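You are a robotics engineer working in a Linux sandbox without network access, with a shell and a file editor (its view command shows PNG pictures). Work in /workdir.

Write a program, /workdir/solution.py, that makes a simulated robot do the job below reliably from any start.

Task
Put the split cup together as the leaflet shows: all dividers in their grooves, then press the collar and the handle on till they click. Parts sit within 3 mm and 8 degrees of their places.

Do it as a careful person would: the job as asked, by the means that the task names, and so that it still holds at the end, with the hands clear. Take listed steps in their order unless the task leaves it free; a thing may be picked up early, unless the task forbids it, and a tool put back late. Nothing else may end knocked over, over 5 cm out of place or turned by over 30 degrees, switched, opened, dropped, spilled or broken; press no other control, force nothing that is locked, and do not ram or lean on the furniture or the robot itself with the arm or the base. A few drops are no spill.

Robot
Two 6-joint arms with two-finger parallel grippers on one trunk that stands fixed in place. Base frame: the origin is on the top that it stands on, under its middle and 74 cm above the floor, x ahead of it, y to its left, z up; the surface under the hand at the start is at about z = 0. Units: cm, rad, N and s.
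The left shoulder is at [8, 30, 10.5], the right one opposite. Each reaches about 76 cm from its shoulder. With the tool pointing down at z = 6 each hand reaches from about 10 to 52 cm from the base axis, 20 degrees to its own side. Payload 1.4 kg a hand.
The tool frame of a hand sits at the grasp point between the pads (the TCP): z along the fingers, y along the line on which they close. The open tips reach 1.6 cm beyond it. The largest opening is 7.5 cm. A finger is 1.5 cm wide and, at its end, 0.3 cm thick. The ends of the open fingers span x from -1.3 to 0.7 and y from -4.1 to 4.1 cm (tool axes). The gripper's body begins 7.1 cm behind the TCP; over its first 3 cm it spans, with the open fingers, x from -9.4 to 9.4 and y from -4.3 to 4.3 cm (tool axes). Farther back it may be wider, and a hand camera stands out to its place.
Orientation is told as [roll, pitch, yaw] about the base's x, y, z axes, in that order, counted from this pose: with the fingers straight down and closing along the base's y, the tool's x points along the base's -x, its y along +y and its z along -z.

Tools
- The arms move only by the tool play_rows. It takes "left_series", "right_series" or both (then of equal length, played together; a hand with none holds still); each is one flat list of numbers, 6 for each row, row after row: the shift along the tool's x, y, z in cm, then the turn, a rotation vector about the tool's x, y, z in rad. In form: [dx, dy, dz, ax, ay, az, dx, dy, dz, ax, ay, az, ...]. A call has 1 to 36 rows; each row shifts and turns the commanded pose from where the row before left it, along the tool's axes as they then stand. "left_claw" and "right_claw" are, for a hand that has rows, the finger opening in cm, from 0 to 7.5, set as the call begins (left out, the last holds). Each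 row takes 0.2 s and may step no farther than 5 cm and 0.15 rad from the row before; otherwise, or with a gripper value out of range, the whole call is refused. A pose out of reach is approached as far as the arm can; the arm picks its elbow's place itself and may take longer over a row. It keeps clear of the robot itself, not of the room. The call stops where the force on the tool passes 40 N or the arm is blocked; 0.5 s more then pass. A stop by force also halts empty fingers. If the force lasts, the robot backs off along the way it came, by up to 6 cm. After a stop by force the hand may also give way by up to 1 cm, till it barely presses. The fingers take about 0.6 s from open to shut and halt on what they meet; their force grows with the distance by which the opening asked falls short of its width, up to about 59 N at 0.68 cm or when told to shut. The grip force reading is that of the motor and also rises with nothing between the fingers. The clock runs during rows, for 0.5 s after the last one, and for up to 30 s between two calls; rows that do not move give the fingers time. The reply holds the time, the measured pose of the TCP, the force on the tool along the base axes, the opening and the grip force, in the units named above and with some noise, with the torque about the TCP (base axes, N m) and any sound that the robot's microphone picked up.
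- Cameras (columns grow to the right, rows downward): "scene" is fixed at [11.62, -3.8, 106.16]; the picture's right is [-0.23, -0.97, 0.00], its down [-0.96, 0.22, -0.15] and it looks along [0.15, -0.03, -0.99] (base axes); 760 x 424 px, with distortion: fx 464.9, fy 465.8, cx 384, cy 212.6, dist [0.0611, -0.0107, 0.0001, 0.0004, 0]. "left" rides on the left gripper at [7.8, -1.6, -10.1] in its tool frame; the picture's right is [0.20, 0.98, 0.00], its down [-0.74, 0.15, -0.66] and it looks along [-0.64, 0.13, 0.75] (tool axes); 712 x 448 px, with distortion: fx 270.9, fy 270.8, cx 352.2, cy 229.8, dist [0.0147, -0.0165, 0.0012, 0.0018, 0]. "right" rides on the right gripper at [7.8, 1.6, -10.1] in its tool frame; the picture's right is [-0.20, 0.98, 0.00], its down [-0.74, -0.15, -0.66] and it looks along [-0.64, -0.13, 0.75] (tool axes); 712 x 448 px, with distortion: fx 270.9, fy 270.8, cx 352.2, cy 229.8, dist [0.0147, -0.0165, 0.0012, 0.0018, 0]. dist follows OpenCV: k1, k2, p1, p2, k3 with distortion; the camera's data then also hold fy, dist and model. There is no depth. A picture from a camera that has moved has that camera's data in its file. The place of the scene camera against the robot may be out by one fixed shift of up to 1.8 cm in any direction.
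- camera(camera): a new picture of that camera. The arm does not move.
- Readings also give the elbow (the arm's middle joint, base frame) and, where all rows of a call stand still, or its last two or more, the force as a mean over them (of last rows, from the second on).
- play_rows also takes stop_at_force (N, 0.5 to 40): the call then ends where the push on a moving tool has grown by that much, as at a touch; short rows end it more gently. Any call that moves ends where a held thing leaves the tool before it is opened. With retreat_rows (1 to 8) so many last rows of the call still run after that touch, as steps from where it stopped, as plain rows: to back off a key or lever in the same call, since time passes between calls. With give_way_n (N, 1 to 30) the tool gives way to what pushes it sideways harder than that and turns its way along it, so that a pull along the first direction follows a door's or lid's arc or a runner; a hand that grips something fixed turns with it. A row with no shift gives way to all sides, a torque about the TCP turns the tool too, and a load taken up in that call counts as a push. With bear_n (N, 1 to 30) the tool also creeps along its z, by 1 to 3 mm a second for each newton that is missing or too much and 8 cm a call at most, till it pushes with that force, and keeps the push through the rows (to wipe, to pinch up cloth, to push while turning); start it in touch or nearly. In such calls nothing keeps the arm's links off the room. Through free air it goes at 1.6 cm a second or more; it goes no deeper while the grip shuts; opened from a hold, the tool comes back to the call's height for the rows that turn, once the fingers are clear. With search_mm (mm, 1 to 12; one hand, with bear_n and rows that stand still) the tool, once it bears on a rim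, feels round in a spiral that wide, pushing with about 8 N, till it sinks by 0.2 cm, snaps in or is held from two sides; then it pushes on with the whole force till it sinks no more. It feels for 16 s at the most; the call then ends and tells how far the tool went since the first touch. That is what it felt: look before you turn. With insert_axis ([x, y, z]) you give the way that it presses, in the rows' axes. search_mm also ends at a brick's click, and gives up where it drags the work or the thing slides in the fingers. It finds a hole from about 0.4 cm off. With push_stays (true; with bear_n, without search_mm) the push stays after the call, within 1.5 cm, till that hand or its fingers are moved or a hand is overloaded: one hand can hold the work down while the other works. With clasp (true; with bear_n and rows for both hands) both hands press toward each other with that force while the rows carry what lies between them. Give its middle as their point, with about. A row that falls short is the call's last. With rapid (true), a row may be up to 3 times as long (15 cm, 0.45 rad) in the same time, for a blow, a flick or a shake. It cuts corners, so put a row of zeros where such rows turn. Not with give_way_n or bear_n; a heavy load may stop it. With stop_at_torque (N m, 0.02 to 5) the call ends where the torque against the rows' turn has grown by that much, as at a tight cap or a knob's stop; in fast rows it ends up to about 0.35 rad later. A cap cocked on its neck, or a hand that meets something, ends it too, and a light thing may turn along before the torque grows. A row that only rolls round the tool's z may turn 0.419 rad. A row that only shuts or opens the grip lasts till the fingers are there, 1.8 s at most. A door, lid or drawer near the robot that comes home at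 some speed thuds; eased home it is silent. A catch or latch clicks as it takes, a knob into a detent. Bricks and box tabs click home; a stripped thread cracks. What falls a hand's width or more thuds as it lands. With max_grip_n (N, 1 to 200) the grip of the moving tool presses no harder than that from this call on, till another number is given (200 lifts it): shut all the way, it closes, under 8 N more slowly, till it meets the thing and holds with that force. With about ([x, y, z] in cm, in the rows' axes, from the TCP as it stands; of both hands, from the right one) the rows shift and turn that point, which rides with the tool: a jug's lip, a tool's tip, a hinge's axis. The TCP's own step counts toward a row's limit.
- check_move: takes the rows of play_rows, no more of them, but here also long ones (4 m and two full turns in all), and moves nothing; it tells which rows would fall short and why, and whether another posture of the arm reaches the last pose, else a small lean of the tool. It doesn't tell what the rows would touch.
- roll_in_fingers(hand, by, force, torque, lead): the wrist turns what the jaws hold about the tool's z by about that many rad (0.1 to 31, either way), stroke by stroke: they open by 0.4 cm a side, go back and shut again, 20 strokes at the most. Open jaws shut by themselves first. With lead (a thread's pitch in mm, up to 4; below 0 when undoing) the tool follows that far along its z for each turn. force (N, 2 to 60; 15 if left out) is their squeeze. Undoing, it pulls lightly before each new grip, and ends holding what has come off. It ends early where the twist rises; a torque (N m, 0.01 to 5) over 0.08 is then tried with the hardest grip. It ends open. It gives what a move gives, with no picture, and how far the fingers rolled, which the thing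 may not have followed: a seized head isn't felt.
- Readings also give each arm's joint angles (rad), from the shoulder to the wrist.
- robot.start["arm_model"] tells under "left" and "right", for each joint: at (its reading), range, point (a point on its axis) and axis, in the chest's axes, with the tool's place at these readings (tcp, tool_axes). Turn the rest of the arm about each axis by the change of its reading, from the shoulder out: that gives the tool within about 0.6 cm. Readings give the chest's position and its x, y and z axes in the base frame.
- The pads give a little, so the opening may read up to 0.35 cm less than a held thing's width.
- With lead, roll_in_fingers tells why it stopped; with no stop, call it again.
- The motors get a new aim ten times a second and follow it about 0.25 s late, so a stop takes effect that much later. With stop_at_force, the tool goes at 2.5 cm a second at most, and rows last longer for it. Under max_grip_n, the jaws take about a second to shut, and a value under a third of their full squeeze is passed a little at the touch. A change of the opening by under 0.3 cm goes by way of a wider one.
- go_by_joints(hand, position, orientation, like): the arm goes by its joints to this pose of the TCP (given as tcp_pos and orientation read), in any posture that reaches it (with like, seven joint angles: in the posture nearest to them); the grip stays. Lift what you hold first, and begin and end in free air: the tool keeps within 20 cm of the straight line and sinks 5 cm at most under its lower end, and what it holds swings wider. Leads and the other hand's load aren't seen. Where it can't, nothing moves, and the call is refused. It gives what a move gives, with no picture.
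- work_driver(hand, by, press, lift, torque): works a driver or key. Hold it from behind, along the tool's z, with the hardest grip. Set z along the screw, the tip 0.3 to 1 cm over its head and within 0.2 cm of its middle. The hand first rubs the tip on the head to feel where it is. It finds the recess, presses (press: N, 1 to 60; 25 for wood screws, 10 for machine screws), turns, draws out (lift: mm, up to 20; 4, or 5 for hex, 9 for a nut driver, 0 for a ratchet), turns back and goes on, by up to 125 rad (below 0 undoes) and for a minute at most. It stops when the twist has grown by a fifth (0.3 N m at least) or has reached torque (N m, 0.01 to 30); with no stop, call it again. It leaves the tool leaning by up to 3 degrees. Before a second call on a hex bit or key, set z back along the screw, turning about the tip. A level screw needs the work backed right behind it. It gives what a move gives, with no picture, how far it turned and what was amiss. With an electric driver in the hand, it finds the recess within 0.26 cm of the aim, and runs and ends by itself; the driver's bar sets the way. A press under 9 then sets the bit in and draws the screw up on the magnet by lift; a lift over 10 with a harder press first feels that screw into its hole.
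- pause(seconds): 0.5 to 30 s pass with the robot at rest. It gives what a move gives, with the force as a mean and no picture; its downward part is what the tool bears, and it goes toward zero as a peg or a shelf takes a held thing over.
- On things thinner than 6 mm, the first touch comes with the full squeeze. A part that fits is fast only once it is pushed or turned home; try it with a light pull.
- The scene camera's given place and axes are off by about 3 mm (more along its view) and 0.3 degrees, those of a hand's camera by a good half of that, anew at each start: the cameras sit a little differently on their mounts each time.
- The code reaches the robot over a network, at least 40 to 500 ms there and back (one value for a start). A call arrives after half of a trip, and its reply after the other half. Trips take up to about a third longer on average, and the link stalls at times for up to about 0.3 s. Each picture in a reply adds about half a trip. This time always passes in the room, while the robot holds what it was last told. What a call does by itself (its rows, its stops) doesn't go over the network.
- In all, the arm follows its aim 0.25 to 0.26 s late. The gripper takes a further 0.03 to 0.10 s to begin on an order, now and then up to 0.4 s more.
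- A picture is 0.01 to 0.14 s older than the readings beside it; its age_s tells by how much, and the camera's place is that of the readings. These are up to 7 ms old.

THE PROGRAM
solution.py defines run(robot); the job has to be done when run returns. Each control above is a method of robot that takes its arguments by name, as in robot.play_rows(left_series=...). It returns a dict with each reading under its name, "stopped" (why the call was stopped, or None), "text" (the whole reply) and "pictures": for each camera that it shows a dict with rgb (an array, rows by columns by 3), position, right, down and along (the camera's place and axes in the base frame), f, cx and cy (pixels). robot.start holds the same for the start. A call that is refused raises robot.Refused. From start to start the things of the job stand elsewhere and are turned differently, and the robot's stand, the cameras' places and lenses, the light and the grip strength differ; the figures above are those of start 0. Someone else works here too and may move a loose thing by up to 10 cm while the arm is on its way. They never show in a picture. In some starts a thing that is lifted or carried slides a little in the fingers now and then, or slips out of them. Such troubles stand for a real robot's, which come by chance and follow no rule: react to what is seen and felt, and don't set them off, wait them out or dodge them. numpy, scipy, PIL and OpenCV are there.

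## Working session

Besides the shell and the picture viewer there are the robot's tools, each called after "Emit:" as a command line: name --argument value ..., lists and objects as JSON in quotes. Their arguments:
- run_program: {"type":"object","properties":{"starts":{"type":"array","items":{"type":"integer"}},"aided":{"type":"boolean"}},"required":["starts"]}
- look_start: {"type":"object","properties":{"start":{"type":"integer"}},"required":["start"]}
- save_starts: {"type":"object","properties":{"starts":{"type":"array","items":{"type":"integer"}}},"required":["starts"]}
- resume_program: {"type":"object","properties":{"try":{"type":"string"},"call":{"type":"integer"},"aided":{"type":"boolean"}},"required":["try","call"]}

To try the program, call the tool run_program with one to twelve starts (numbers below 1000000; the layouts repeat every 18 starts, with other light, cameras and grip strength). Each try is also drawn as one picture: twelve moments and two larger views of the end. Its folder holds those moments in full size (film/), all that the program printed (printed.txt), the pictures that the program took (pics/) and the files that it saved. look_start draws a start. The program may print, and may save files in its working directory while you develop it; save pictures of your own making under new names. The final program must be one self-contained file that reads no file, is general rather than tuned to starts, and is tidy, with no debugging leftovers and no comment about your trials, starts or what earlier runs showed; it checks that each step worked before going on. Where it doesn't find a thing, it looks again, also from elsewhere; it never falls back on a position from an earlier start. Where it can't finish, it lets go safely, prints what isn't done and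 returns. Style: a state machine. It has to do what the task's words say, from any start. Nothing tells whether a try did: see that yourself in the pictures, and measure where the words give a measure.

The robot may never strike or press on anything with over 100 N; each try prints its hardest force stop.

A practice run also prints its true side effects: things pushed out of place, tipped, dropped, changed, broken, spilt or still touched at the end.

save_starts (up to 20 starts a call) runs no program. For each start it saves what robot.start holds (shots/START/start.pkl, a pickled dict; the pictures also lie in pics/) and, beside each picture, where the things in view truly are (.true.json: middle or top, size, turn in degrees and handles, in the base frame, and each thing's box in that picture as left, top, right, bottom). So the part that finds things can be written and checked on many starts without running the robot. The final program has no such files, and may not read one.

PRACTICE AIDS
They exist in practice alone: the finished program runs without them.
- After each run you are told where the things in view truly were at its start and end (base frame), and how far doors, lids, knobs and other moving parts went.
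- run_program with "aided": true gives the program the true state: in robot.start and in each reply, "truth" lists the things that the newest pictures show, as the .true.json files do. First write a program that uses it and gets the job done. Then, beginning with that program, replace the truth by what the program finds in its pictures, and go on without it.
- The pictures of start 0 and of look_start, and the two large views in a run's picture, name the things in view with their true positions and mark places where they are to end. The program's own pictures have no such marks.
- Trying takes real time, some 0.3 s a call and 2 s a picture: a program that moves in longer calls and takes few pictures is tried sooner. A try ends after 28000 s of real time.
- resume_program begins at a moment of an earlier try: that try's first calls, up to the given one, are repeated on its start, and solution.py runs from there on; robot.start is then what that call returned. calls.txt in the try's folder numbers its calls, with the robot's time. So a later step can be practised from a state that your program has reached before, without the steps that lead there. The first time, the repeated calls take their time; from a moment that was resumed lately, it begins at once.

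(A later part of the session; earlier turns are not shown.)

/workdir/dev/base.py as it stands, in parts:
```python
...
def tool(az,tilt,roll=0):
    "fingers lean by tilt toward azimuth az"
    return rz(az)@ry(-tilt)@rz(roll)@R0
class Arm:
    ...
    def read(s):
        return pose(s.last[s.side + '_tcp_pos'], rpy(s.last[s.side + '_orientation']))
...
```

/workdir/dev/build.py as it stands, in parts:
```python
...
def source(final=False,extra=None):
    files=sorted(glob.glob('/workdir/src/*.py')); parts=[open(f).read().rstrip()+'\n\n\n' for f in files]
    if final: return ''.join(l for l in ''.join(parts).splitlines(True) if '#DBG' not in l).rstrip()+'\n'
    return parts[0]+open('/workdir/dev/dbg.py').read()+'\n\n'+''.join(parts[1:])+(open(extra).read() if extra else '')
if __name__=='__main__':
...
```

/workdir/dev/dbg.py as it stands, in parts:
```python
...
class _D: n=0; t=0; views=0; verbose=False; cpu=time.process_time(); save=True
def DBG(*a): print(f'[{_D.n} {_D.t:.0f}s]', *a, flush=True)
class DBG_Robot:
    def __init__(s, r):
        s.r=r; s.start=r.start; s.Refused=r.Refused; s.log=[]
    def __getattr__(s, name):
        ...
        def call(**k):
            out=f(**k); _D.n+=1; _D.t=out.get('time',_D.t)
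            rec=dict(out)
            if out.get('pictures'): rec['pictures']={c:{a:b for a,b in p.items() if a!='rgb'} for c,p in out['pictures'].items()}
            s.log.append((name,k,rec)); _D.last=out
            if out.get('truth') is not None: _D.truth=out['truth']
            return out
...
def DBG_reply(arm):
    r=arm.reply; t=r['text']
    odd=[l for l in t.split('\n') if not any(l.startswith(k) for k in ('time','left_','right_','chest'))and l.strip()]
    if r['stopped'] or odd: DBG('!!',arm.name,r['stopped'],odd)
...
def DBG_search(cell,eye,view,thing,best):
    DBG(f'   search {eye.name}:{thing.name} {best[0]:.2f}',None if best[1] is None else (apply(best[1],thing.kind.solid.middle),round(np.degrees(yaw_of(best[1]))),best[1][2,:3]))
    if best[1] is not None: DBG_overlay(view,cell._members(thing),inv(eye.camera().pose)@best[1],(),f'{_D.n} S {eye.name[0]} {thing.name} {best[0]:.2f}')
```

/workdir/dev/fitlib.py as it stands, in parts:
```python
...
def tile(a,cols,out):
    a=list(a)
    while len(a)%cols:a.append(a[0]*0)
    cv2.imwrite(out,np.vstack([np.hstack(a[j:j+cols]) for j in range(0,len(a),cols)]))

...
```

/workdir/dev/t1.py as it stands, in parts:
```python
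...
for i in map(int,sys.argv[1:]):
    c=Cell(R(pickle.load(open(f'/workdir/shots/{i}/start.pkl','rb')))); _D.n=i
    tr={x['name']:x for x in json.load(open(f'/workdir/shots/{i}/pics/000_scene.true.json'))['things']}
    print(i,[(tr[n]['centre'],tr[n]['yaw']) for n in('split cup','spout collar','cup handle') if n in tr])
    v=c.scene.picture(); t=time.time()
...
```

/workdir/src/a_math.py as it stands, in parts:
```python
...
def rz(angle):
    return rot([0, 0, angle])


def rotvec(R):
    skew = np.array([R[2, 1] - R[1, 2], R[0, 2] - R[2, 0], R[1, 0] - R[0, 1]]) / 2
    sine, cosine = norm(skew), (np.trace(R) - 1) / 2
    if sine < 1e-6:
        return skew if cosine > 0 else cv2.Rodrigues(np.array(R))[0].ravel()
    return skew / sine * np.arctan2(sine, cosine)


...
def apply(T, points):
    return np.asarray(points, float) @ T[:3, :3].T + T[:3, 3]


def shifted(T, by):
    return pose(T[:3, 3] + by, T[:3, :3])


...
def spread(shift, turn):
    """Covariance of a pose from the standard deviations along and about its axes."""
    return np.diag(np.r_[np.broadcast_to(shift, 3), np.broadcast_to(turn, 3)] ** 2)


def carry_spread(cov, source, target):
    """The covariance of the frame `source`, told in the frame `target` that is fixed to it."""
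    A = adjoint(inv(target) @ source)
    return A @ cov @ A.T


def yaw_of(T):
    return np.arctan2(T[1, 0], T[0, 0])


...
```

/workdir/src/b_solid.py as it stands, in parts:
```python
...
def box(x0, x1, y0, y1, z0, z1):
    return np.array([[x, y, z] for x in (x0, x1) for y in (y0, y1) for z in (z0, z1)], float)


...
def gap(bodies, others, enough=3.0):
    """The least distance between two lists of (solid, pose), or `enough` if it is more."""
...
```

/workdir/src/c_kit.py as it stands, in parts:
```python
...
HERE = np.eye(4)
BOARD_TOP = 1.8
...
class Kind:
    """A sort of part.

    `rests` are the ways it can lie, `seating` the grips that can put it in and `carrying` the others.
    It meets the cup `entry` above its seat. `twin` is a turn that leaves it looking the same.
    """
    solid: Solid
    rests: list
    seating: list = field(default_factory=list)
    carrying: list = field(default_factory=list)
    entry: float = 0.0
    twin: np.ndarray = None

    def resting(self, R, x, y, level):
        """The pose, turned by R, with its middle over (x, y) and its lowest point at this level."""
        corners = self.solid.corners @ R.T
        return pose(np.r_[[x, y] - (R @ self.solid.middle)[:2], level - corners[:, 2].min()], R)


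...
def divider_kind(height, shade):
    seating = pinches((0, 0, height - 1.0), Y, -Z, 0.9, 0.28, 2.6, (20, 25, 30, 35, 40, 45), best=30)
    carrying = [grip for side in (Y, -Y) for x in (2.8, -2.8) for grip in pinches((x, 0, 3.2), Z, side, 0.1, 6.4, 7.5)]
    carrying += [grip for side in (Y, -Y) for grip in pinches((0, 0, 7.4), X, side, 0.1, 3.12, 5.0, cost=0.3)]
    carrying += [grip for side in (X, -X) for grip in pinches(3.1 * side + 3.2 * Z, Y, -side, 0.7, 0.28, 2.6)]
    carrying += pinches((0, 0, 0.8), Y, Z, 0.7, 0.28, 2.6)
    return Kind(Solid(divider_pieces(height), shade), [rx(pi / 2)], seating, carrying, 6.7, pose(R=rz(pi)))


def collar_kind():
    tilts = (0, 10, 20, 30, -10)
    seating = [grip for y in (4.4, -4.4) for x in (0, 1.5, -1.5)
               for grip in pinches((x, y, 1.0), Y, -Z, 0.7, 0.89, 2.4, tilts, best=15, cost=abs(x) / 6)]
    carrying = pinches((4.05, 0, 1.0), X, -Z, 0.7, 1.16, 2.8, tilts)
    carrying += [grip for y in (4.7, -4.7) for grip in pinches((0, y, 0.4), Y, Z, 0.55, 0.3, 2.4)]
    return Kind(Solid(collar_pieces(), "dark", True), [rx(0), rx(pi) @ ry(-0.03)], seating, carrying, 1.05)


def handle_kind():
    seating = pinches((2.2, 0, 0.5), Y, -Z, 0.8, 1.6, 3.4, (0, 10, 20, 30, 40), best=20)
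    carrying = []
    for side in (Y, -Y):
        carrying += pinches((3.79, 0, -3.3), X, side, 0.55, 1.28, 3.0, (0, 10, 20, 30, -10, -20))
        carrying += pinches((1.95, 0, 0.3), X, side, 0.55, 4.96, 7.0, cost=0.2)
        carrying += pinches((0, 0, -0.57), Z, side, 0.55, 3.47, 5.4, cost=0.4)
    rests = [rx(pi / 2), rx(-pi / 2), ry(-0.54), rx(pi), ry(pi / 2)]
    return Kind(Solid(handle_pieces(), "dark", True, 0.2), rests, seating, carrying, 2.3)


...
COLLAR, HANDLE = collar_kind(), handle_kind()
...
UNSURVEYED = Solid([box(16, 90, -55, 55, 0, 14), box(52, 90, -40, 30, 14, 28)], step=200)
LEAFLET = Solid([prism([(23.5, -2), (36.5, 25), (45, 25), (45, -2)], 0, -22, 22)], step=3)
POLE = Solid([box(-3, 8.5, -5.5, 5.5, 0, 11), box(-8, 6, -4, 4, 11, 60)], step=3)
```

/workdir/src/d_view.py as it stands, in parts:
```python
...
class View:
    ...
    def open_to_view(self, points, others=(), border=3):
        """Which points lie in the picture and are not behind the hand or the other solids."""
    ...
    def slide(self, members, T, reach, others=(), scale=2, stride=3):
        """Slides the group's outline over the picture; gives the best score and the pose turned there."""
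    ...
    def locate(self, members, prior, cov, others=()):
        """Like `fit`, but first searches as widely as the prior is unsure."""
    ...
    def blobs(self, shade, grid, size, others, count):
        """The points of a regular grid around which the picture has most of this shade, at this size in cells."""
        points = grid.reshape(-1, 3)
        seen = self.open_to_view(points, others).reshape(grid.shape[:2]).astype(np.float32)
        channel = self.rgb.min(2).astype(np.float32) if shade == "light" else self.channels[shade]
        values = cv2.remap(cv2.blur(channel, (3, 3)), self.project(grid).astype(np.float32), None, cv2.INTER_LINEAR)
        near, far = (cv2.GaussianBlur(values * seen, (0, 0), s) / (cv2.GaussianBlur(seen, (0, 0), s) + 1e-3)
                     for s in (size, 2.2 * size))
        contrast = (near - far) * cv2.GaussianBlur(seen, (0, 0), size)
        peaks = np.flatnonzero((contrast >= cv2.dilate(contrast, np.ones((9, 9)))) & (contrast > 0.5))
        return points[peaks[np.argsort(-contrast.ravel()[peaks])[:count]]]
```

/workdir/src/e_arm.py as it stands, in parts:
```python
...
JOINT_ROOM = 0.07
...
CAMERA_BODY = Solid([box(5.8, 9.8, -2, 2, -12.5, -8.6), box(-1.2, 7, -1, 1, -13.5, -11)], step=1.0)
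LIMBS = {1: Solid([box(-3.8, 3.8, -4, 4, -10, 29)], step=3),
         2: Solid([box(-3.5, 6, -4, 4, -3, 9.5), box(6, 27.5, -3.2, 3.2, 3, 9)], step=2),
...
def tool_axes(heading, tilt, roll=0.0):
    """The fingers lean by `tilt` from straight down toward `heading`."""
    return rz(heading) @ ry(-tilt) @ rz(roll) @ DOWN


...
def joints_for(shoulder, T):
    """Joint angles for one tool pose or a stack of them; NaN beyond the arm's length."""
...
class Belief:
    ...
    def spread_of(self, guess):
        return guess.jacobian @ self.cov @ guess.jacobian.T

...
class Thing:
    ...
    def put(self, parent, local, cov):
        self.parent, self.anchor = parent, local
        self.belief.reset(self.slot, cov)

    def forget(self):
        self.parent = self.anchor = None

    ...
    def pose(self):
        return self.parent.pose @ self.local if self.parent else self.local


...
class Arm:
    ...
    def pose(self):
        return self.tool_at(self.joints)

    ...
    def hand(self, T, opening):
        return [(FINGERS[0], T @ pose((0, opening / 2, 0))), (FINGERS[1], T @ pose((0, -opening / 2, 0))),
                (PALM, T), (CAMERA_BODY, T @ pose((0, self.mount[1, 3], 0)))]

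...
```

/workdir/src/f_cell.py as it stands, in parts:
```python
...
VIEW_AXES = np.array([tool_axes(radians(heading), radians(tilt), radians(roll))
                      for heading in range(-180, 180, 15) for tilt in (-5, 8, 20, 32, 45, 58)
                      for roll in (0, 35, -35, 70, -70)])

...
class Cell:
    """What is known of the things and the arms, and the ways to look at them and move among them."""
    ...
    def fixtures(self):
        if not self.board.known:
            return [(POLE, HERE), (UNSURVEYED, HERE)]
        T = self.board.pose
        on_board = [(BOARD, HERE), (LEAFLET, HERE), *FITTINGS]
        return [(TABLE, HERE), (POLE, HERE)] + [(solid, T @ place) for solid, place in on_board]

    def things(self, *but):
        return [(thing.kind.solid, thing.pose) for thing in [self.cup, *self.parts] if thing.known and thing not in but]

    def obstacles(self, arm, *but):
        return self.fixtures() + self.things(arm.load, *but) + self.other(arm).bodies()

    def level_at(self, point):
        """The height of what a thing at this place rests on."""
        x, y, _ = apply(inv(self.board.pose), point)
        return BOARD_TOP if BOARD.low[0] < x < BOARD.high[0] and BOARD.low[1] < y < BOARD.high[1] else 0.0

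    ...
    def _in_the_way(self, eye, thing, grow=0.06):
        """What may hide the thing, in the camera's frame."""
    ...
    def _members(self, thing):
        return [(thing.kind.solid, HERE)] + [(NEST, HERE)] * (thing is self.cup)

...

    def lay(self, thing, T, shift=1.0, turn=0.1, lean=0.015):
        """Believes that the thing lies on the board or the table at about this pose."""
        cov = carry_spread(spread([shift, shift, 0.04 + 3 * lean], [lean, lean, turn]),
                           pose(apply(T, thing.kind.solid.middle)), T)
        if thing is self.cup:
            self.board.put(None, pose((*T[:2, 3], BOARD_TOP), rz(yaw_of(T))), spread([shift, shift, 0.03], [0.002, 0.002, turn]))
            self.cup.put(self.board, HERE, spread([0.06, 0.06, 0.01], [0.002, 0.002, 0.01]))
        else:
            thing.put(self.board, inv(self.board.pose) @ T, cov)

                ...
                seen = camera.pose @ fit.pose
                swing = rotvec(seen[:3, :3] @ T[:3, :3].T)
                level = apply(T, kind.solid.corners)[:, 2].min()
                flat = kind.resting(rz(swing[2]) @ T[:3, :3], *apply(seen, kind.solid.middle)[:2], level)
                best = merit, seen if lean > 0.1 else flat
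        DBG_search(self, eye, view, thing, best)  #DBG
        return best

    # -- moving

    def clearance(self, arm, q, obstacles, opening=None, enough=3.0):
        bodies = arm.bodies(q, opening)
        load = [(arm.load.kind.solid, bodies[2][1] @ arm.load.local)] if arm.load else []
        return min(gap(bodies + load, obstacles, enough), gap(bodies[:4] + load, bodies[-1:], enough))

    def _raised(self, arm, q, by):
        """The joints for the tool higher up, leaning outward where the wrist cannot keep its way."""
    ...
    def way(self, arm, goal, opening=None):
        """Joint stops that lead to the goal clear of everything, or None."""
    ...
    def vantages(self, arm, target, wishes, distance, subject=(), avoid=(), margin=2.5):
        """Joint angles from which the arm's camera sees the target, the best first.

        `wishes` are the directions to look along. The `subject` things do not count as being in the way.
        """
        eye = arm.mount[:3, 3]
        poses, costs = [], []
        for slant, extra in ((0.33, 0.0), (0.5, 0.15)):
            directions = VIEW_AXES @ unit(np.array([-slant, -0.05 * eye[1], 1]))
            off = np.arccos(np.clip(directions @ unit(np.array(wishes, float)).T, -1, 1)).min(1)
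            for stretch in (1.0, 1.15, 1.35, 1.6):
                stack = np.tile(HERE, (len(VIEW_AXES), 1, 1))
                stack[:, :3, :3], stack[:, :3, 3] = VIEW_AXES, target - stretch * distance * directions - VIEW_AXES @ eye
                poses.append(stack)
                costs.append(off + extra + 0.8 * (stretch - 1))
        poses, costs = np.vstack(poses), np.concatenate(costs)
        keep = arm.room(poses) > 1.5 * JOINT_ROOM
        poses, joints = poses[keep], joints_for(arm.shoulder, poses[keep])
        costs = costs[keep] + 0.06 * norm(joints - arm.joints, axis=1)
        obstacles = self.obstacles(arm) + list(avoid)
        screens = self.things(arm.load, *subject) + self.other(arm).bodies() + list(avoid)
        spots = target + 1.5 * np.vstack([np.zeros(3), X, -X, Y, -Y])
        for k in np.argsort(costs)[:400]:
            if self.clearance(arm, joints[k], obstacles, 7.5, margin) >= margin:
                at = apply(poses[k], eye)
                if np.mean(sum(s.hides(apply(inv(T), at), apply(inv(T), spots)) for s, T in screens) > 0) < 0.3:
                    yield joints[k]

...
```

View /tmp/a.png

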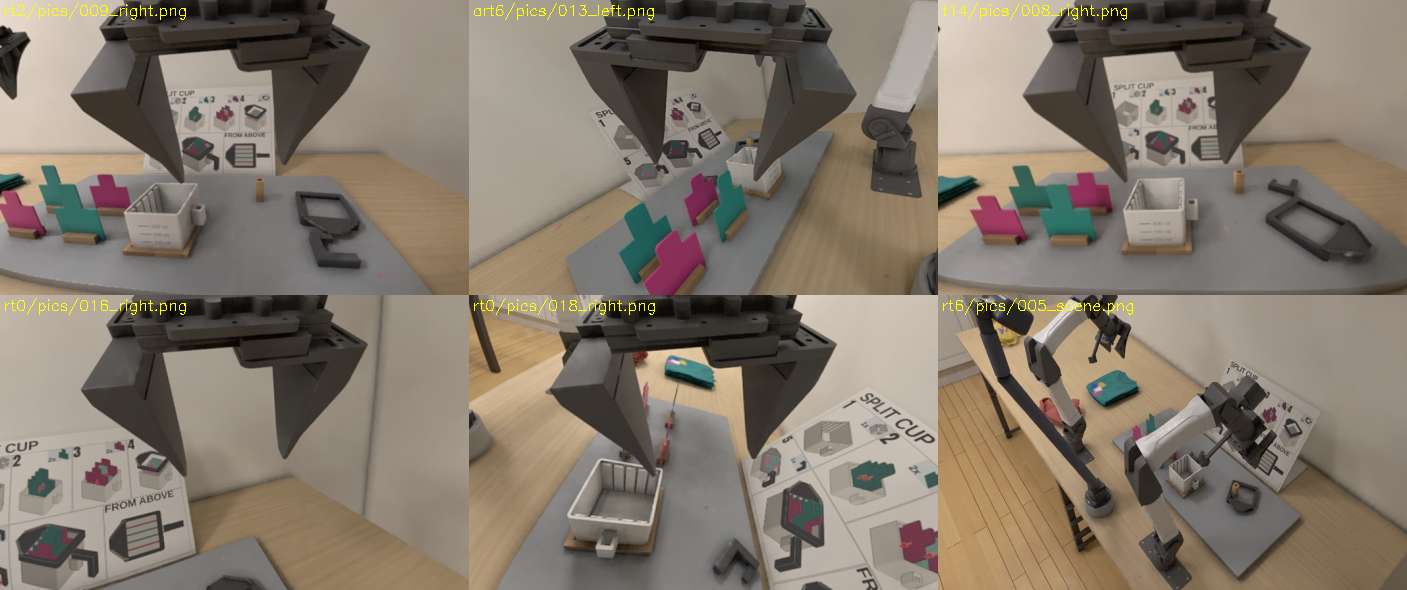

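```bash
cd /workdir/src; python3 - <<'E'
s=open('../dev/dbg.py').read()
s=s.replace("def DBG(*a): print(f'[{_D.n} {_D.t:.0f}s]', *a, flush=True)","""def DBG(*a):
    if _D.verbose: print(f'[{_D.n} {_D.t:.0f}s]', *a)
    else:
        with open('log.txt','a') as f: print(f'[{_D.n} {_D.t:.0f}s]', *a, file=f)""")
s=s.replace("and l.strip()]","and l.strip() and 'joints allow' not in l]")
s=s.replace("""            s.log.append((name,k,rec))""","""            if out.get('pictures'):
                for c,p in out['pictures'].items(): rec['pictures'][c]['png']=cv2.imencode('.png',p['rgb'],[cv2.IMWRITE_PNG_COMPRESSION,1])[1]
            s.log.append((name,k,rec))""")
s+='''
def DBG_truth(name):
    return [(x['centre'],x.get('yaw'),x.get('tilt')) for x in getattr(_D,'truth',[]) if name in x['name']]
def DBG_arm(arm,*a):
    r=arm.reply
    DBG(*a,arm.name,'lag',arm.lag,'F',r.get(arm.name+'_mean force',r[arm.name+'_wrist_force']),'open',arm.opening,'grip',r[arm.name+'_grip_force'])
'''
open('../dev/dbg.py','w').write(s)

s=open('c_kit.py').read()
s=s.replace("0, -22, 22)","0, -27, 27)")
s=s.replace("box(-3, 8.5, -5.5, 5.5, 0, 11), box(-8, 6, -4, 4, 11, 60)","box(-3, 8.5, -6, 6, 0, 11), box(-20, 7, -6, 6, 11, 60)")
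s=s.replace('''    It meets the cup `entry` above its seat. `twin` is a turn that leaves it looking the same.''','''    It meets the cup `entry` above its seat, and must then be aligned within `tolerance` (a twist).
    `twin` is a turn that leaves it looking the same.''')
s=s.replace('''    entry: float = 0.0
''','''    entry: float = 0.0
    tolerance: tuple = ()
''')
s=s.replace("seating, carrying, 6.7, pose(R=rz(pi)))","seating, carrying, 6.25,\n                (0.12, 0.06, 0.15, 0.025, 0.025, 0.015), pose(R=rz(pi)))")
s=s.replace("seating, carrying, 1.05)","seating, carrying, 1.05,\n                (0.08, 0.08, 0.15, 0.02, 0.02, 0.015))")
s=s.replace("seating, carrying, 2.3)","seating, carrying, 2.3,\n                (0.07, 0.07, 0.15, 0.03, 0.03, 0.03))")
open('c_kit.py','w').write(s)

s=open('d_view.py').read()
s=s.replace('''channel = self.rgb.min(2).astype(np.float32) if shade == "light" else self.channels[shade]''','''plain = {"light": self.rgb.min(2), "dark": 255 - self.rgb.max(2)}
        channel = plain.get(shade, self.channels[shade]).astype(np.float32)''')
open('d_view.py','w').write(s)

s=open('f_cell.py').read()
a=s.index("    def lay(");b=s.index("    # -- moving")
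s=s[:a]+'''    def _lying(self, thing, T, shift, turn, lean):
        """The covariance of a thing that lies at about this pose."""
        middle = pose(apply(T, thing.kind.solid.middle))
        return carry_spread(spread([shift, shift, 0.03 + 3 * lean], [lean, lean, turn]), middle, T)

    def lay(self, thing, T, shift=1.0, turn=0.1, lean=0.015):
        """Believes that the thing lies at about this pose; the cup also tells where the board is."""
        if thing is self.cup:
            level = pose((*T[:2, 3], BOARD_TOP), rz(yaw_of(T)))
            self.board.put(None, level, spread([shift, shift, 0.03], [0.002, 0.002, turn]))
            self.cup.put(self.board, HERE, spread([0.06, 0.06, 0.01], [0.002, 0.002, 0.01]))
        else:
            thing.put(self.board, inv(self.board.pose) @ T, self._lying(thing, T, shift, turn, lean))

    def search(self, eye, view, thing, near=None, lean=0.015):
        """Searches the picture, or its part near a place, for a thing that lies loose; gives merit and pose."""
        thing.forget()
        kind, camera = thing.kind, eye.camera()
        back, eye_at, members = inv(camera.pose), camera.pose[:3, 3], self._members(thing)
        others, masks = self._in_the_way(eye, thing), self._in_the_way(eye, thing, 0.5)
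        xs, ys = np.meshgrid(np.arange(12, 54, 0.5), np.arange(-52, 44, 0.5))
        heights = np.full_like(xs, BOARD_TOP + 0.6 * min(kind.solid.high - kind.solid.low))
        grid = apply(back, np.stack([xs, ys, heights], axis=-1))
        seeds = list(apply(camera.pose, view.blobs(kind.solid.shade, grid, kind.solid.radius, masks, 5)))
        if near is not None:
            seeds = [near] + [seed for seed in seeds if norm(seed - near) < 12][:2]
        slid = []
        for seed in seeds:
            reach = (2 + 0.3 * kind.solid.radius) * view.focal[0] / apply(back, seed)[2]
            level = self.level_at(seed) if self.board.known else BOARD_TOP
            for rank, rest in enumerate(kind.rests):
                for yaw in np.arange(0, 2 * pi, pi / 12):
                    T = kind.resting(rz(yaw) @ rest, *seed[:2], level)
                    score, found = view.slide(members, back @ T, reach, scale=2 + int(reach > 40))
                    middle, ray = apply(T, kind.solid.middle), apply(camera.pose @ found, kind.solid.middle) - eye_at
                    T = shifted(T, eye_at + ray * (middle[2] - eye_at[2]) / min(ray[2], -1) - middle)
                    slid.append((score * 0.93 ** bool(rank), rank, level, T))
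        best = 0.0, None
        for _, rank, level, T in sorted(slid, key=lambda s: -s[0])[:8]:
            cov = self._lying(thing, T, 0.6, 0.12, lean) + carry_spread(self.belief.spread_of(camera), camera.pose, T)
            fit = view.locate(members, back @ T, cov, others)
            in_sight = view.open_to_view(apply(fit.pose, kind.solid.points), others).mean()
            merit = fit.merit * min(1.0, 1.5 * in_sight) * 0.95 ** bool(rank)
            if merit > best[0]:
                seen = camera.pose @ fit.pose
                upright = rz(rotvec(seen[:3, :3] @ T[:3, :3].T)[2]) @ T[:3, :3]
                best = merit, seen if lean > 0.1 else kind.resting(upright, *apply(seen, kind.solid.middle)[:2], level)
        DBG_search(self, eye, view, thing, best)  #DBG
        return best

'''+s[b:]
s=s.replace("for tilt in (-5, 8, 20, 32, 45, 58)\n                      for roll in (0, 35, -35, 70, -70)","for tilt in (-5, 8, 20, 32, 45, 58)\n                      for roll in (0, 30, -30, 60, -60, 90, -90)")
s=s.replace('''        keep = arm.room(poses) > 1.5 * JOINT_ROOM
''','''        keep = (arm.room(poses) > 1.5 * JOINT_ROOM) & (poses[:, 2, 3] > (7.0 if self.board.known else 19.0))
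''')
open('f_cell.py','w').write(s)
E
cat > g_plan.py <<'E'
# ---------------------------------------------------------------- choosing grips

HOVER = 1.6


@dataclass
class Hold:
    """An arm with a grip on a part at some pose, and how awkward that is."""
    arm: Arm
    grip: Grip
    place: np.ndarray
    cost: float


@dataclass
class Plan:
    """How to pick a part up, and then to seat it, hand it over, or put it down in a handier way."""
    pick: Hold
    cost: float
    seat: Hold = None
    meeting: np.ndarray = None
    spot: np.ndarray = None


class Planner:
    def __init__(self, cell, part):
        self.cell, self.part, self.kind = cell, part, part.kind
        self.obstacles = cell.fixtures() + cell.things(part)
        seat = cell.cup.pose @ part.seat
        seats = [seat] if self.kind.twin is None else [seat, seat @ self.kind.twin]
        self.seatings = [hold for T in seats for hold in self.holds(T, self.kind.seating, self.kind.entry + HOVER, 0.5)]
        self._meetings = {}

    def hold(self, arm, grip, place, rise, slack=None):
        """The hold, if the hand reaches it, and `rise` above it, and fits there."""
        T = place @ grip.tool
        room = arm.room(np.array([T, shifted(T, rise * Z)])).min()
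        if room < JOINT_ROOM:
            return None
        bodies = arm.bodies(joints_for(arm.shoulder, T), grip.opening if slack is None else grip.width + slack)
        around = self.obstacles + [(self.kind.solid, place)]
        bulk = min(gap(bodies[2:], around, 2.5), gap(bodies[:4], bodies[-1:], 2.5))
        if bulk < 0.7 or gap([(s, shifted(P, 0.1 * Z)) for s, P in bodies[:2]], around, 0.1) < 0.03:
            return None
        fingers = gap(bodies[:2], self.obstacles[3:], 0.8)
        return Hold(arm, grip, place, grip.cost + 0.04 / room + 0.3 * (2.5 - bulk) + (0.8 - fingers))

    def holds(self, place, grips, rise, slack=None):
        found = (self.hold(arm, grip, place, rise, slack) for arm in self.cell.arms for grip in grips)
        return sorted(filter(None, found), key=lambda hold: hold.cost)

    def picks(self, place):
        down = [grip for grip in self.kind.seating + self.kind.carrying if (place @ grip.tool)[2, 2] < -0.45]
        return self.holds(place, down, 2.5)

    def meeting(self, giver, gives, seat):
        """Where in the air the seating hand can take the part from the other one: (cost, pose) or None."""
        key = giver.name, id(gives), id(seat.grip)
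        if key not in self._meetings:
            self._meetings[key] = self._find_meeting(giver, gives, seat.arm, seat.grip)
        return self._meetings[key]

    def _find_meeting(self, giver, gives, taker, takes):
        between = gap(giver.hand(gives.tool, gives.width + 1.0), taker.hand(takes.tool, takes.opening), 2.0)
        if between < 0.5:
            return None
        spots = [(x, y, z) for x in (24, 30, 36, 42) for y in (-10, -3, 3, 10) for z in (15, 19, 23)]
        tools = np.tile(HERE, (len(spots), len(MEETING_AXES), 1, 1))
        tools[..., :3, :3], tools[..., :3, 3] = MEETING_AXES, np.array(spots)[:, None]
        places = tools.reshape(-1, 4, 4) @ inv(takes.tool)
        room = np.minimum.reduce([giver.room(places @ gives.tool), giver.room(places @ gives.tool @ pose(-3 * Z)),
                                  taker.room(places @ takes.tool), taker.room(places @ takes.tool @ pose(-4 * Z))])
        for k in np.argsort(0.01 * places[:, 2, 3] - np.minimum(room, 0.4))[:60]:
            if room[k] < 2 * JOINT_ROOM:
                break
            one = giver.bodies(joints_for(giver.shoulder, places[k] @ gives.tool), gives.width)
            two = taker.bodies(joints_for(taker.shoulder, places[k] @ takes.tool), takes.opening)
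            if min(gap(one + two + [(self.kind.solid, places[k])], self.obstacles), gap(one[4:], two), gap(one, two[4:])) >= 3:
                return 0.04 / room[k] + 0.5 * (2.0 - between), places[k]
        return None

    def onward(self, pick, limit=np.inf):
        """The best way to the seat for a part in this hold, if it costs less than the limit."""
        best, tried = None, 0
        for seat in self.seatings:
            cost = pick.cost + seat.cost
            if seat.arm is pick.arm and seat.grip is pick.grip and cost < limit:
                best, limit = Plan(pick, cost, seat), cost
        for seat in self.seatings:
            cost = pick.cost + seat.cost + 3.0
            if seat.arm is not pick.arm and cost < limit and tried < 4:
                tried += 1
                meeting = self.meeting(pick.arm, pick.grip, seat)
                if meeting and cost + meeting[0] < limit:
                    limit = cost + meeting[0]
                    best = Plan(pick, limit, seat, meeting[1])
        return best

    def from_rest(self, picks, limit=np.inf):
        best = None
        for pick in picks:
            best = self.onward(pick, best.cost if best else limit) or best
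        return best

    def spots(self, place):
        """Free places on the board for the part, lying as it does now but turned any way."""
        board, solid = self.cell.board.pose, self.kind.solid
        for x, y in ((13, 0), (20, 0), (9, 14), (0, 14), (-9, 13), (-17, 13), (26, 5), (-20, 0.5)):
            centre = apply(board, (x, y, 0))
            for yaw in np.arange(0, 2 * pi, pi / 6):
                spot = self.kind.resting(rz(yaw) @ place[:3, :3], *centre[:2], BOARD_TOP)
                if gap([(solid, spot)], self.obstacles[3:], 1.0) >= 1.0:
                    yield spot

    def set_down(self, picks, place, limit=np.inf):
        """The best plan that first puts the part down somewhere else."""
        best, options = None, []
        for spot in self.spots(place):
            for pick in picks:
                T = spot @ pick.grip.tool
                room = pick.arm.room(np.array([T, shifted(T, 2.5 * Z)])).min()
                if room > JOINT_ROOM:
                    options.append((spot, pick))
        onward = {}
        for spot, pick in options:
            if id(spot) not in onward:
                onward[id(spot)] = self.from_rest(self.picks(spot)[:8], limit - 2.0)
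            then = onward[id(spot)]
            if then and 2.0 + pick.cost + then.cost < limit:
                down = self.hold(pick.arm, pick.grip, spot, 2.5)
                if down and 2.0 + pick.cost + down.cost + then.cost < limit:
                    limit = 2.0 + pick.cost + down.cost + then.cost
                    best = Plan(pick, limit, spot=spot)
        return best

    def plan(self, shunned=()):
        """The best plan for the part as it lies; `shunned` grips have failed before."""
        place = self.part.pose
        picks = self.picks(place)
        for pick in picks:
            pick.cost += 0.8 * sum(grip is pick.grip for grip in shunned)
        picks.sort(key=lambda pick: pick.cost)
        best = self.from_rest(picks)
        return best or self.set_down(picks, place)


MEETING_AXES = np.array([tool_axes(radians(heading), radians(tilt), radians(roll))
                         for heading in range(-120, 121, 20) for tilt in (15, 35, 55, 75, 95)
                         for roll in range(-90, 91, 30)])


E
cat > ../dev/t2.py <<'E'
import sys,pickle,json,os,time; sys.path.insert(0,'/workdir/dev'); from build import source
exec(source()); _D.verbose=True
os.makedirs('/tmp/w',exist_ok=True); os.chdir('/tmp/w')
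class R:
    def __init__(s,st): s.start=st
    def camera(s,camera): return s.start
def gname(h):
    k=h.grip; T=h.place@k.tool
    return f"{h.arm.name[0]} w{k.width} at{k.tool[:3,3].round(1)} z{T[:3,2].round(1)} room{h.arm.room(T):.2f} c{h.cost:.1f}"
for i in map(int,sys.argv[2:]):
    c=Cell(R(pickle.load(open(f'/workdir/shots/{i}/start.pkl','rb'))))
    tr={x['name']:x for x in json.load(open(f'/workdir/shots/{i}/pics/000_scene.true.json'))['things']}
    c.lay(c.cup,pose(np.array(tr['split cup']['centre'])+[0,1.1,0],rz(-pi/2)))
    for p in c.parts[:4]: p.put(c.board,p.holder,spread(.1,.01))
    x=tr['spout collar']; c.lay(c.parts[4],pose((*x['centre'][:2],1.8),rz(radians(x['yaw'])))@pose((1.35,0,0)))
    x=tr['cup handle']; c.lay(c.parts[5],HANDLE.resting(rz(radians(x['yaw']))@HANDLE.rests[0 if x['tilt']==90 else 2],*x['centre'][:2],1.8))
    for k,p in enumerate(c.parts):
        if str(k) in sys.argv[1]:
            t=time.time(); P=Planner(c,p); pl=P.plan()
            print(i,p.name[:9],f'{time.time()-t:.1f}s seatings',len(P.seatings),pl and (gname(pl.pick),pl.seat and gname(pl.seat).split(' z')[1],None if pl.meeting is None else pl.meeting[:3,3].round().tolist(),None if pl.spot is None else pl.spot[:3,3].round().tolist()))
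        p.put(c.cup,p.seat,spread(.1,.01))
E
cd ../dev; python3 t2.py 012345 0 2 6; python3 t2.py 45 1 3 4 5 9 10 12 13 16 17
```

```text
0 first tal 0.3s seatings 0 None
0 second ta 0.3s seatings 0 None
0 first sho 0.3s seatings 0 None
0 second sh 0.3s seatings 0 None
0 collar 0.6s seatings 0 None
0 handle 4.9s seatings 0 None
2 first tal 0.2s seatings 0 None
2 second ta 0.2s seatings 0 None
2 first sho 0.3s seatings 0 None
2 second sh 0.2s seatings 0 None
2 collar 0.5s seatings 0 None
2 handle 4.9s seatings 0 None
6 first tal 0.3s seatings 0 None
6 second ta 0.2s seatings 0 None
6 first sho 0.3s seatings 0 None
6 second sh 0.2s seatings 0 None
6 collar 0.4s seatings 0 None
6 handle 5.8s seatings 0 None
1 collar 0.5s seatings 0 None
1 handle 8.5s seatings 0 None
3 collar 6.6s seatings 0 None
3 handle 9.3s seatings 0 None
4 collar 0.4s seatings 0 None
4 handle 0.1s seatings 0 None
5 collar 4.8s seatings 0 None
5 handle 0.2s seatings 0 None
9 collar 8.1s seatings 0 None
9 handle 0.3s seatings 0 None
10 collar 5.3s seatings 0 None
10 handle 6.4s seatings 0 None
12 collar 2.6s seatings 0 None
12 handle 8.3s seatings 0 None
13 collar 0.4s seatings 0 None
13 handle 0.2s seatings 0 None
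16 collar 0.5s seatings 0 None
16 handle 8.0s seatings 0 None
17 collar 0.4s seatings 0 None
17 handle 0.2s seatings 0 None
```

```bash
cd /workdir/dev; sed -i 's/box(-3.8, 3.8, -4, 4, -10, 29)/box(-3.8, 3.8, -4, 4, -5, 29)/' ../src/e_arm.py;  python3 t2.py 012345 0 2 6; python3 t2.py 45 1 3 4 5 9 10 12 13 16 17
```

```text
0 first tal 0.3s seatings 20 ('r w0.28 at[ 0.3  0.  10.7] z[-0.   0.5 -0.9] room0.66 c0.1', '[-0.   0.5 -0.9] room0.54 c0.2', None, None)
0 second ta 0.3s seatings 22 ('l w0.28 at[-0.3  0.  10.7] z[ 0.  -0.5 -0.9] room0.37 c0.1', '[ 0.  -0.5 -0.9] room0.61 c0.5', None, None)
0 first sho 0.3s seatings 22 ('l w0.28 at[-0.3  0.   8.9] z[ 0.  -0.5 -0.9] room0.61 c0.1', '[ 0.  -0.5 -0.9] room0.62 c0.9', None, None)
0 second sh 0.3s seatings 22 ('r w0.28 at[0.3 0.  8.9] z[-0.   0.5 -0.9] room0.54 c0.1', '[-0.   0.5 -0.9] room0.64 c0.9', None, None)
0 collar 0.9s seatings 40 ('r w0.89 at[ 0.1 -4.4  2.1] z[ 0.3  0.1 -0.9] room0.89 c0.1', '[-0.   0.3 -0.9] room0.57 c0.8', None, None)
0 handle 20.6s seatings 5 ('r w1.28 at[ 3.8  1.3 -3.5] z[ 0.2  0.3 -0.9] room0.77 c0.4', None, None, [44.0, 11.0, 3.0])
2 first tal 0.3s seatings 22 ('r w0.28 at[ 0.3  0.  10.7] z[-0.   0.5 -0.9] room0.52 c0.1', '[-0.   0.5 -0.9] room0.61 c0.1', None, None)
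2 second ta 0.3s seatings 22 ('l w0.28 at[-0.2  0.  10.7] z[ 0.  -0.4 -0.9] room0.19 c0.5', '[ 0.  -0.4 -0.9] room0.53 c0.6', None, None)
2 first sho 0.4s seatings 24 ('l w0.28 at[-0.3  0.   8.9] z[ 0.  -0.5 -0.9] room0.48 c0.1', '[ 0.  -0.5 -0.9] room0.65 c0.9', None, None)
2 second sh 0.4s seatings 24 ('l w0.28 at[-0.3  0.   8.9] z[ 0.  -0.5 -0.9] room0.19 c0.4', '[ 0.  -0.5 -0.9] room0.71 c0.9', None, None)
2 collar 9.6s seatings 40 ('r w1.16 at[4.  0.2 1.9] z[ 0.  0. -1.] room0.50 c0.1', None, None, [29.0, -12.0, 2.0])
2 handle 0.6s seatings 6 ('r w1.28 at[ 3.8  1.  -3.6] z[ 0.  0. -1.] room0.51 c0.1', '[ 0.  -0.2 -1. ] room0.31 c0.7', [27.0, -10.0, 14.0], None)
6 first tal 0.2s seatings 16 ('r w0.28 at[ 0.3  0.  10.7] z[-0.   0.5 -0.9] room0.67 c0.1', '[-0.   0.5 -0.9] room0.47 c0.3', None, None)
6 second ta 0.2s seatings 18 ('r w0.28 at[ 0.3  0.  10.7] z[-0.   0.5 -0.9] room0.43 c0.1', '[-0.   0.5 -0.9] room0.48 c0.6', None, None)
6 first sho 0.2s seatings 18 ('l w0.28 at[-0.3  0.   8.9] z[ 0.  -0.6 -0.8] room0.73 c0.1', '[ 0.  -0.6 -0.8] room0.69 c1.0', None, None)
6 second sh 0.3s seatings 20 ('r w0.28 at[0.3 0.  8.9] z[-0.   0.5 -0.9] room0.66 c0.1', '[-0.   0.5 -0.9] room0.56 c0.9', None, None)
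6 collar 12.3s seatings 40 ('r w0.89 at[-0.1 -4.4  2.1] z[ 0.3  0.2 -0.9] room0.78 c0.1', None, None, [29.0, -34.0, 2.0])
6 handle 16.4s seatings 6 ('r w1.28 at[ 3.8  1.  -3.6] z[-0. -0. -1.] room0.18 c0.8', None, None, [44.0, 6.0, 3.0])
1 collar 0.8s seatings 40 ('r w0.89 at[0.1 4.4 2.1] z[ 0.2 -0.2 -0.9] room0.63 c0.2', '[-0.   0.3 -0.9] room0.50 c0.8', None, None)
1 handle 1.8s seatings 5 ('l w1.28 at[ 3.8  1.2 -3.3] z[ 0.2 -0.  -1. ] room0.46 c0.3', '[-0.   0.3 -0.9] room0.54 c0.5', [23.0, 12.0, 13.0], None)
3 collar 1.3s seatings 40 ('r w0.89 at[ 0.1 -4.4  2.1] z[ 0.2 -0.2 -0.9] room0.61 c0.2', '[-0.   0.3 -0.9] room0.58 c0.8', None, None)
3 handle 2.3s seatings 6 ('l w4.96 at[2.  1.2 0.4] z[ 0.2 -0.2 -1. ] room0.53 c0.5', '[-0.   0.3 -0.9] room0.61 c0.4', [23.0, -8.0, 14.0], None)
4 collar 16.5s seatings 40 ('r w1.16 at[4.  0.2 1.9] z[ 0.  0. -1.] room0.57 c0.1', None, None, [33.0, -34.0, 2.0])
4 handle 0.1s seatings 5 ('r w1.6 at[2.7 0.  1.5] z[ 0.1  0.1 -1. ] room0.44 c0.4', '[-0.   0.6 -0.8] room0.64 c0.7', None, None)
5 collar 0.7s seatings 40 ('l w0.89 at[-0.4  4.4  2.1] z[ 0.5 -0.2 -0.9] room0.46 c0.7', '[ 0.  -0.5 -0.9] room0.63 c0.9', None, None)
5 handle 14.0s seatings 5 ('r w1.28 at[ 3.8  1.  -3.6] z[-0.  0. -1.] room0.47 c0.1', None, None, [43.0, 3.0, 3.0])
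9 collar 0.7s seatings 40 ('r w0.89 at[-0.1 -4.4  2. ] z[-0.  -0.2 -1. ] room0.12 c0.4', '[-0.   0.2 -1. ] room0.38 c0.8', None, None)
9 handle 20.4s seatings 6 ('r w4.96 at[2.  1.  0.6] z[-0.  0. -1.] room0.35 c0.8', None, None, [36.0, -22.0, 3.0])
10 collar 0.8s seatings 40 ('r w0.89 at[-0.1  4.4  2. ] z[ 0.1 -0.2 -1. ] room0.43 c0.2', '[-0.   0.2 -1. ] room0.24 c1.0', None, None)
10 handle 1.9s seatings 6 ('l w1.28 at[ 3.8  1.2 -3.3] z[-0.1 -0.2 -1. ] room0.26 c0.4', '[-0.   0.3 -0.9] room0.61 c0.4', [23.0, -8.0, 21.0], None)
12 collar 0.7s seatings 40 ('l w0.89 at[-0.1  4.4  2.1] z[ 0.3 -0.2 -0.9] room0.42 c0.2', '[ 0.  -0.3 -0.9] room0.49 c0.8', None, None)
12 handle 5.0s seatings 6 ('l w4.96 at[2. 1. 0.] z[-0. -0. -1.] room0.32 c0.4', '[-0.   0.3 -0.9] room0.61 c0.4', [23.0, 5.0, 18.0], None)
13 collar 1.1s seatings 40 ('r w0.89 at[-0.2 -4.4  1.9] z[ 0.  0. -1.] room0.07 c0.8', '[ 0.  0. -1.] room0.31 c1.0', None, None)
13 handle 10.1s seatings 5 ('r w1.28 at[ 3.8  1.  -3.6] z[ 0. -0. -1.] room0.55 c0.4', None, None, [43.0, 3.0, 3.0])
16 collar 0.8s seatings 40 ('r w0.89 at[-0.1 -4.4  2. ] z[-0.1 -0.1 -1. ] room0.11 c0.4', '[-0.   0.2 -1. ] room0.43 c0.8', None, None)
16 handle 0.8s seatings 6 ('l w4.96 at[2. 1. 0.] z[-0. -0. -1.] room0.21 c0.6', '[-0.   0.3 -0.9] room0.47 c0.5', [22.0, 5.0, 14.0], None)
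17 collar 0.6s seatings 40 ('r w0.89 at[-0.1 -4.4  2. ] z[ 0.2 -0.  -1. ] room0.64 c0.5', '[-0.   0.2 -1. ] room0.44 c0.8', None, None)
17 handle 0.2s seatings 5 None
```

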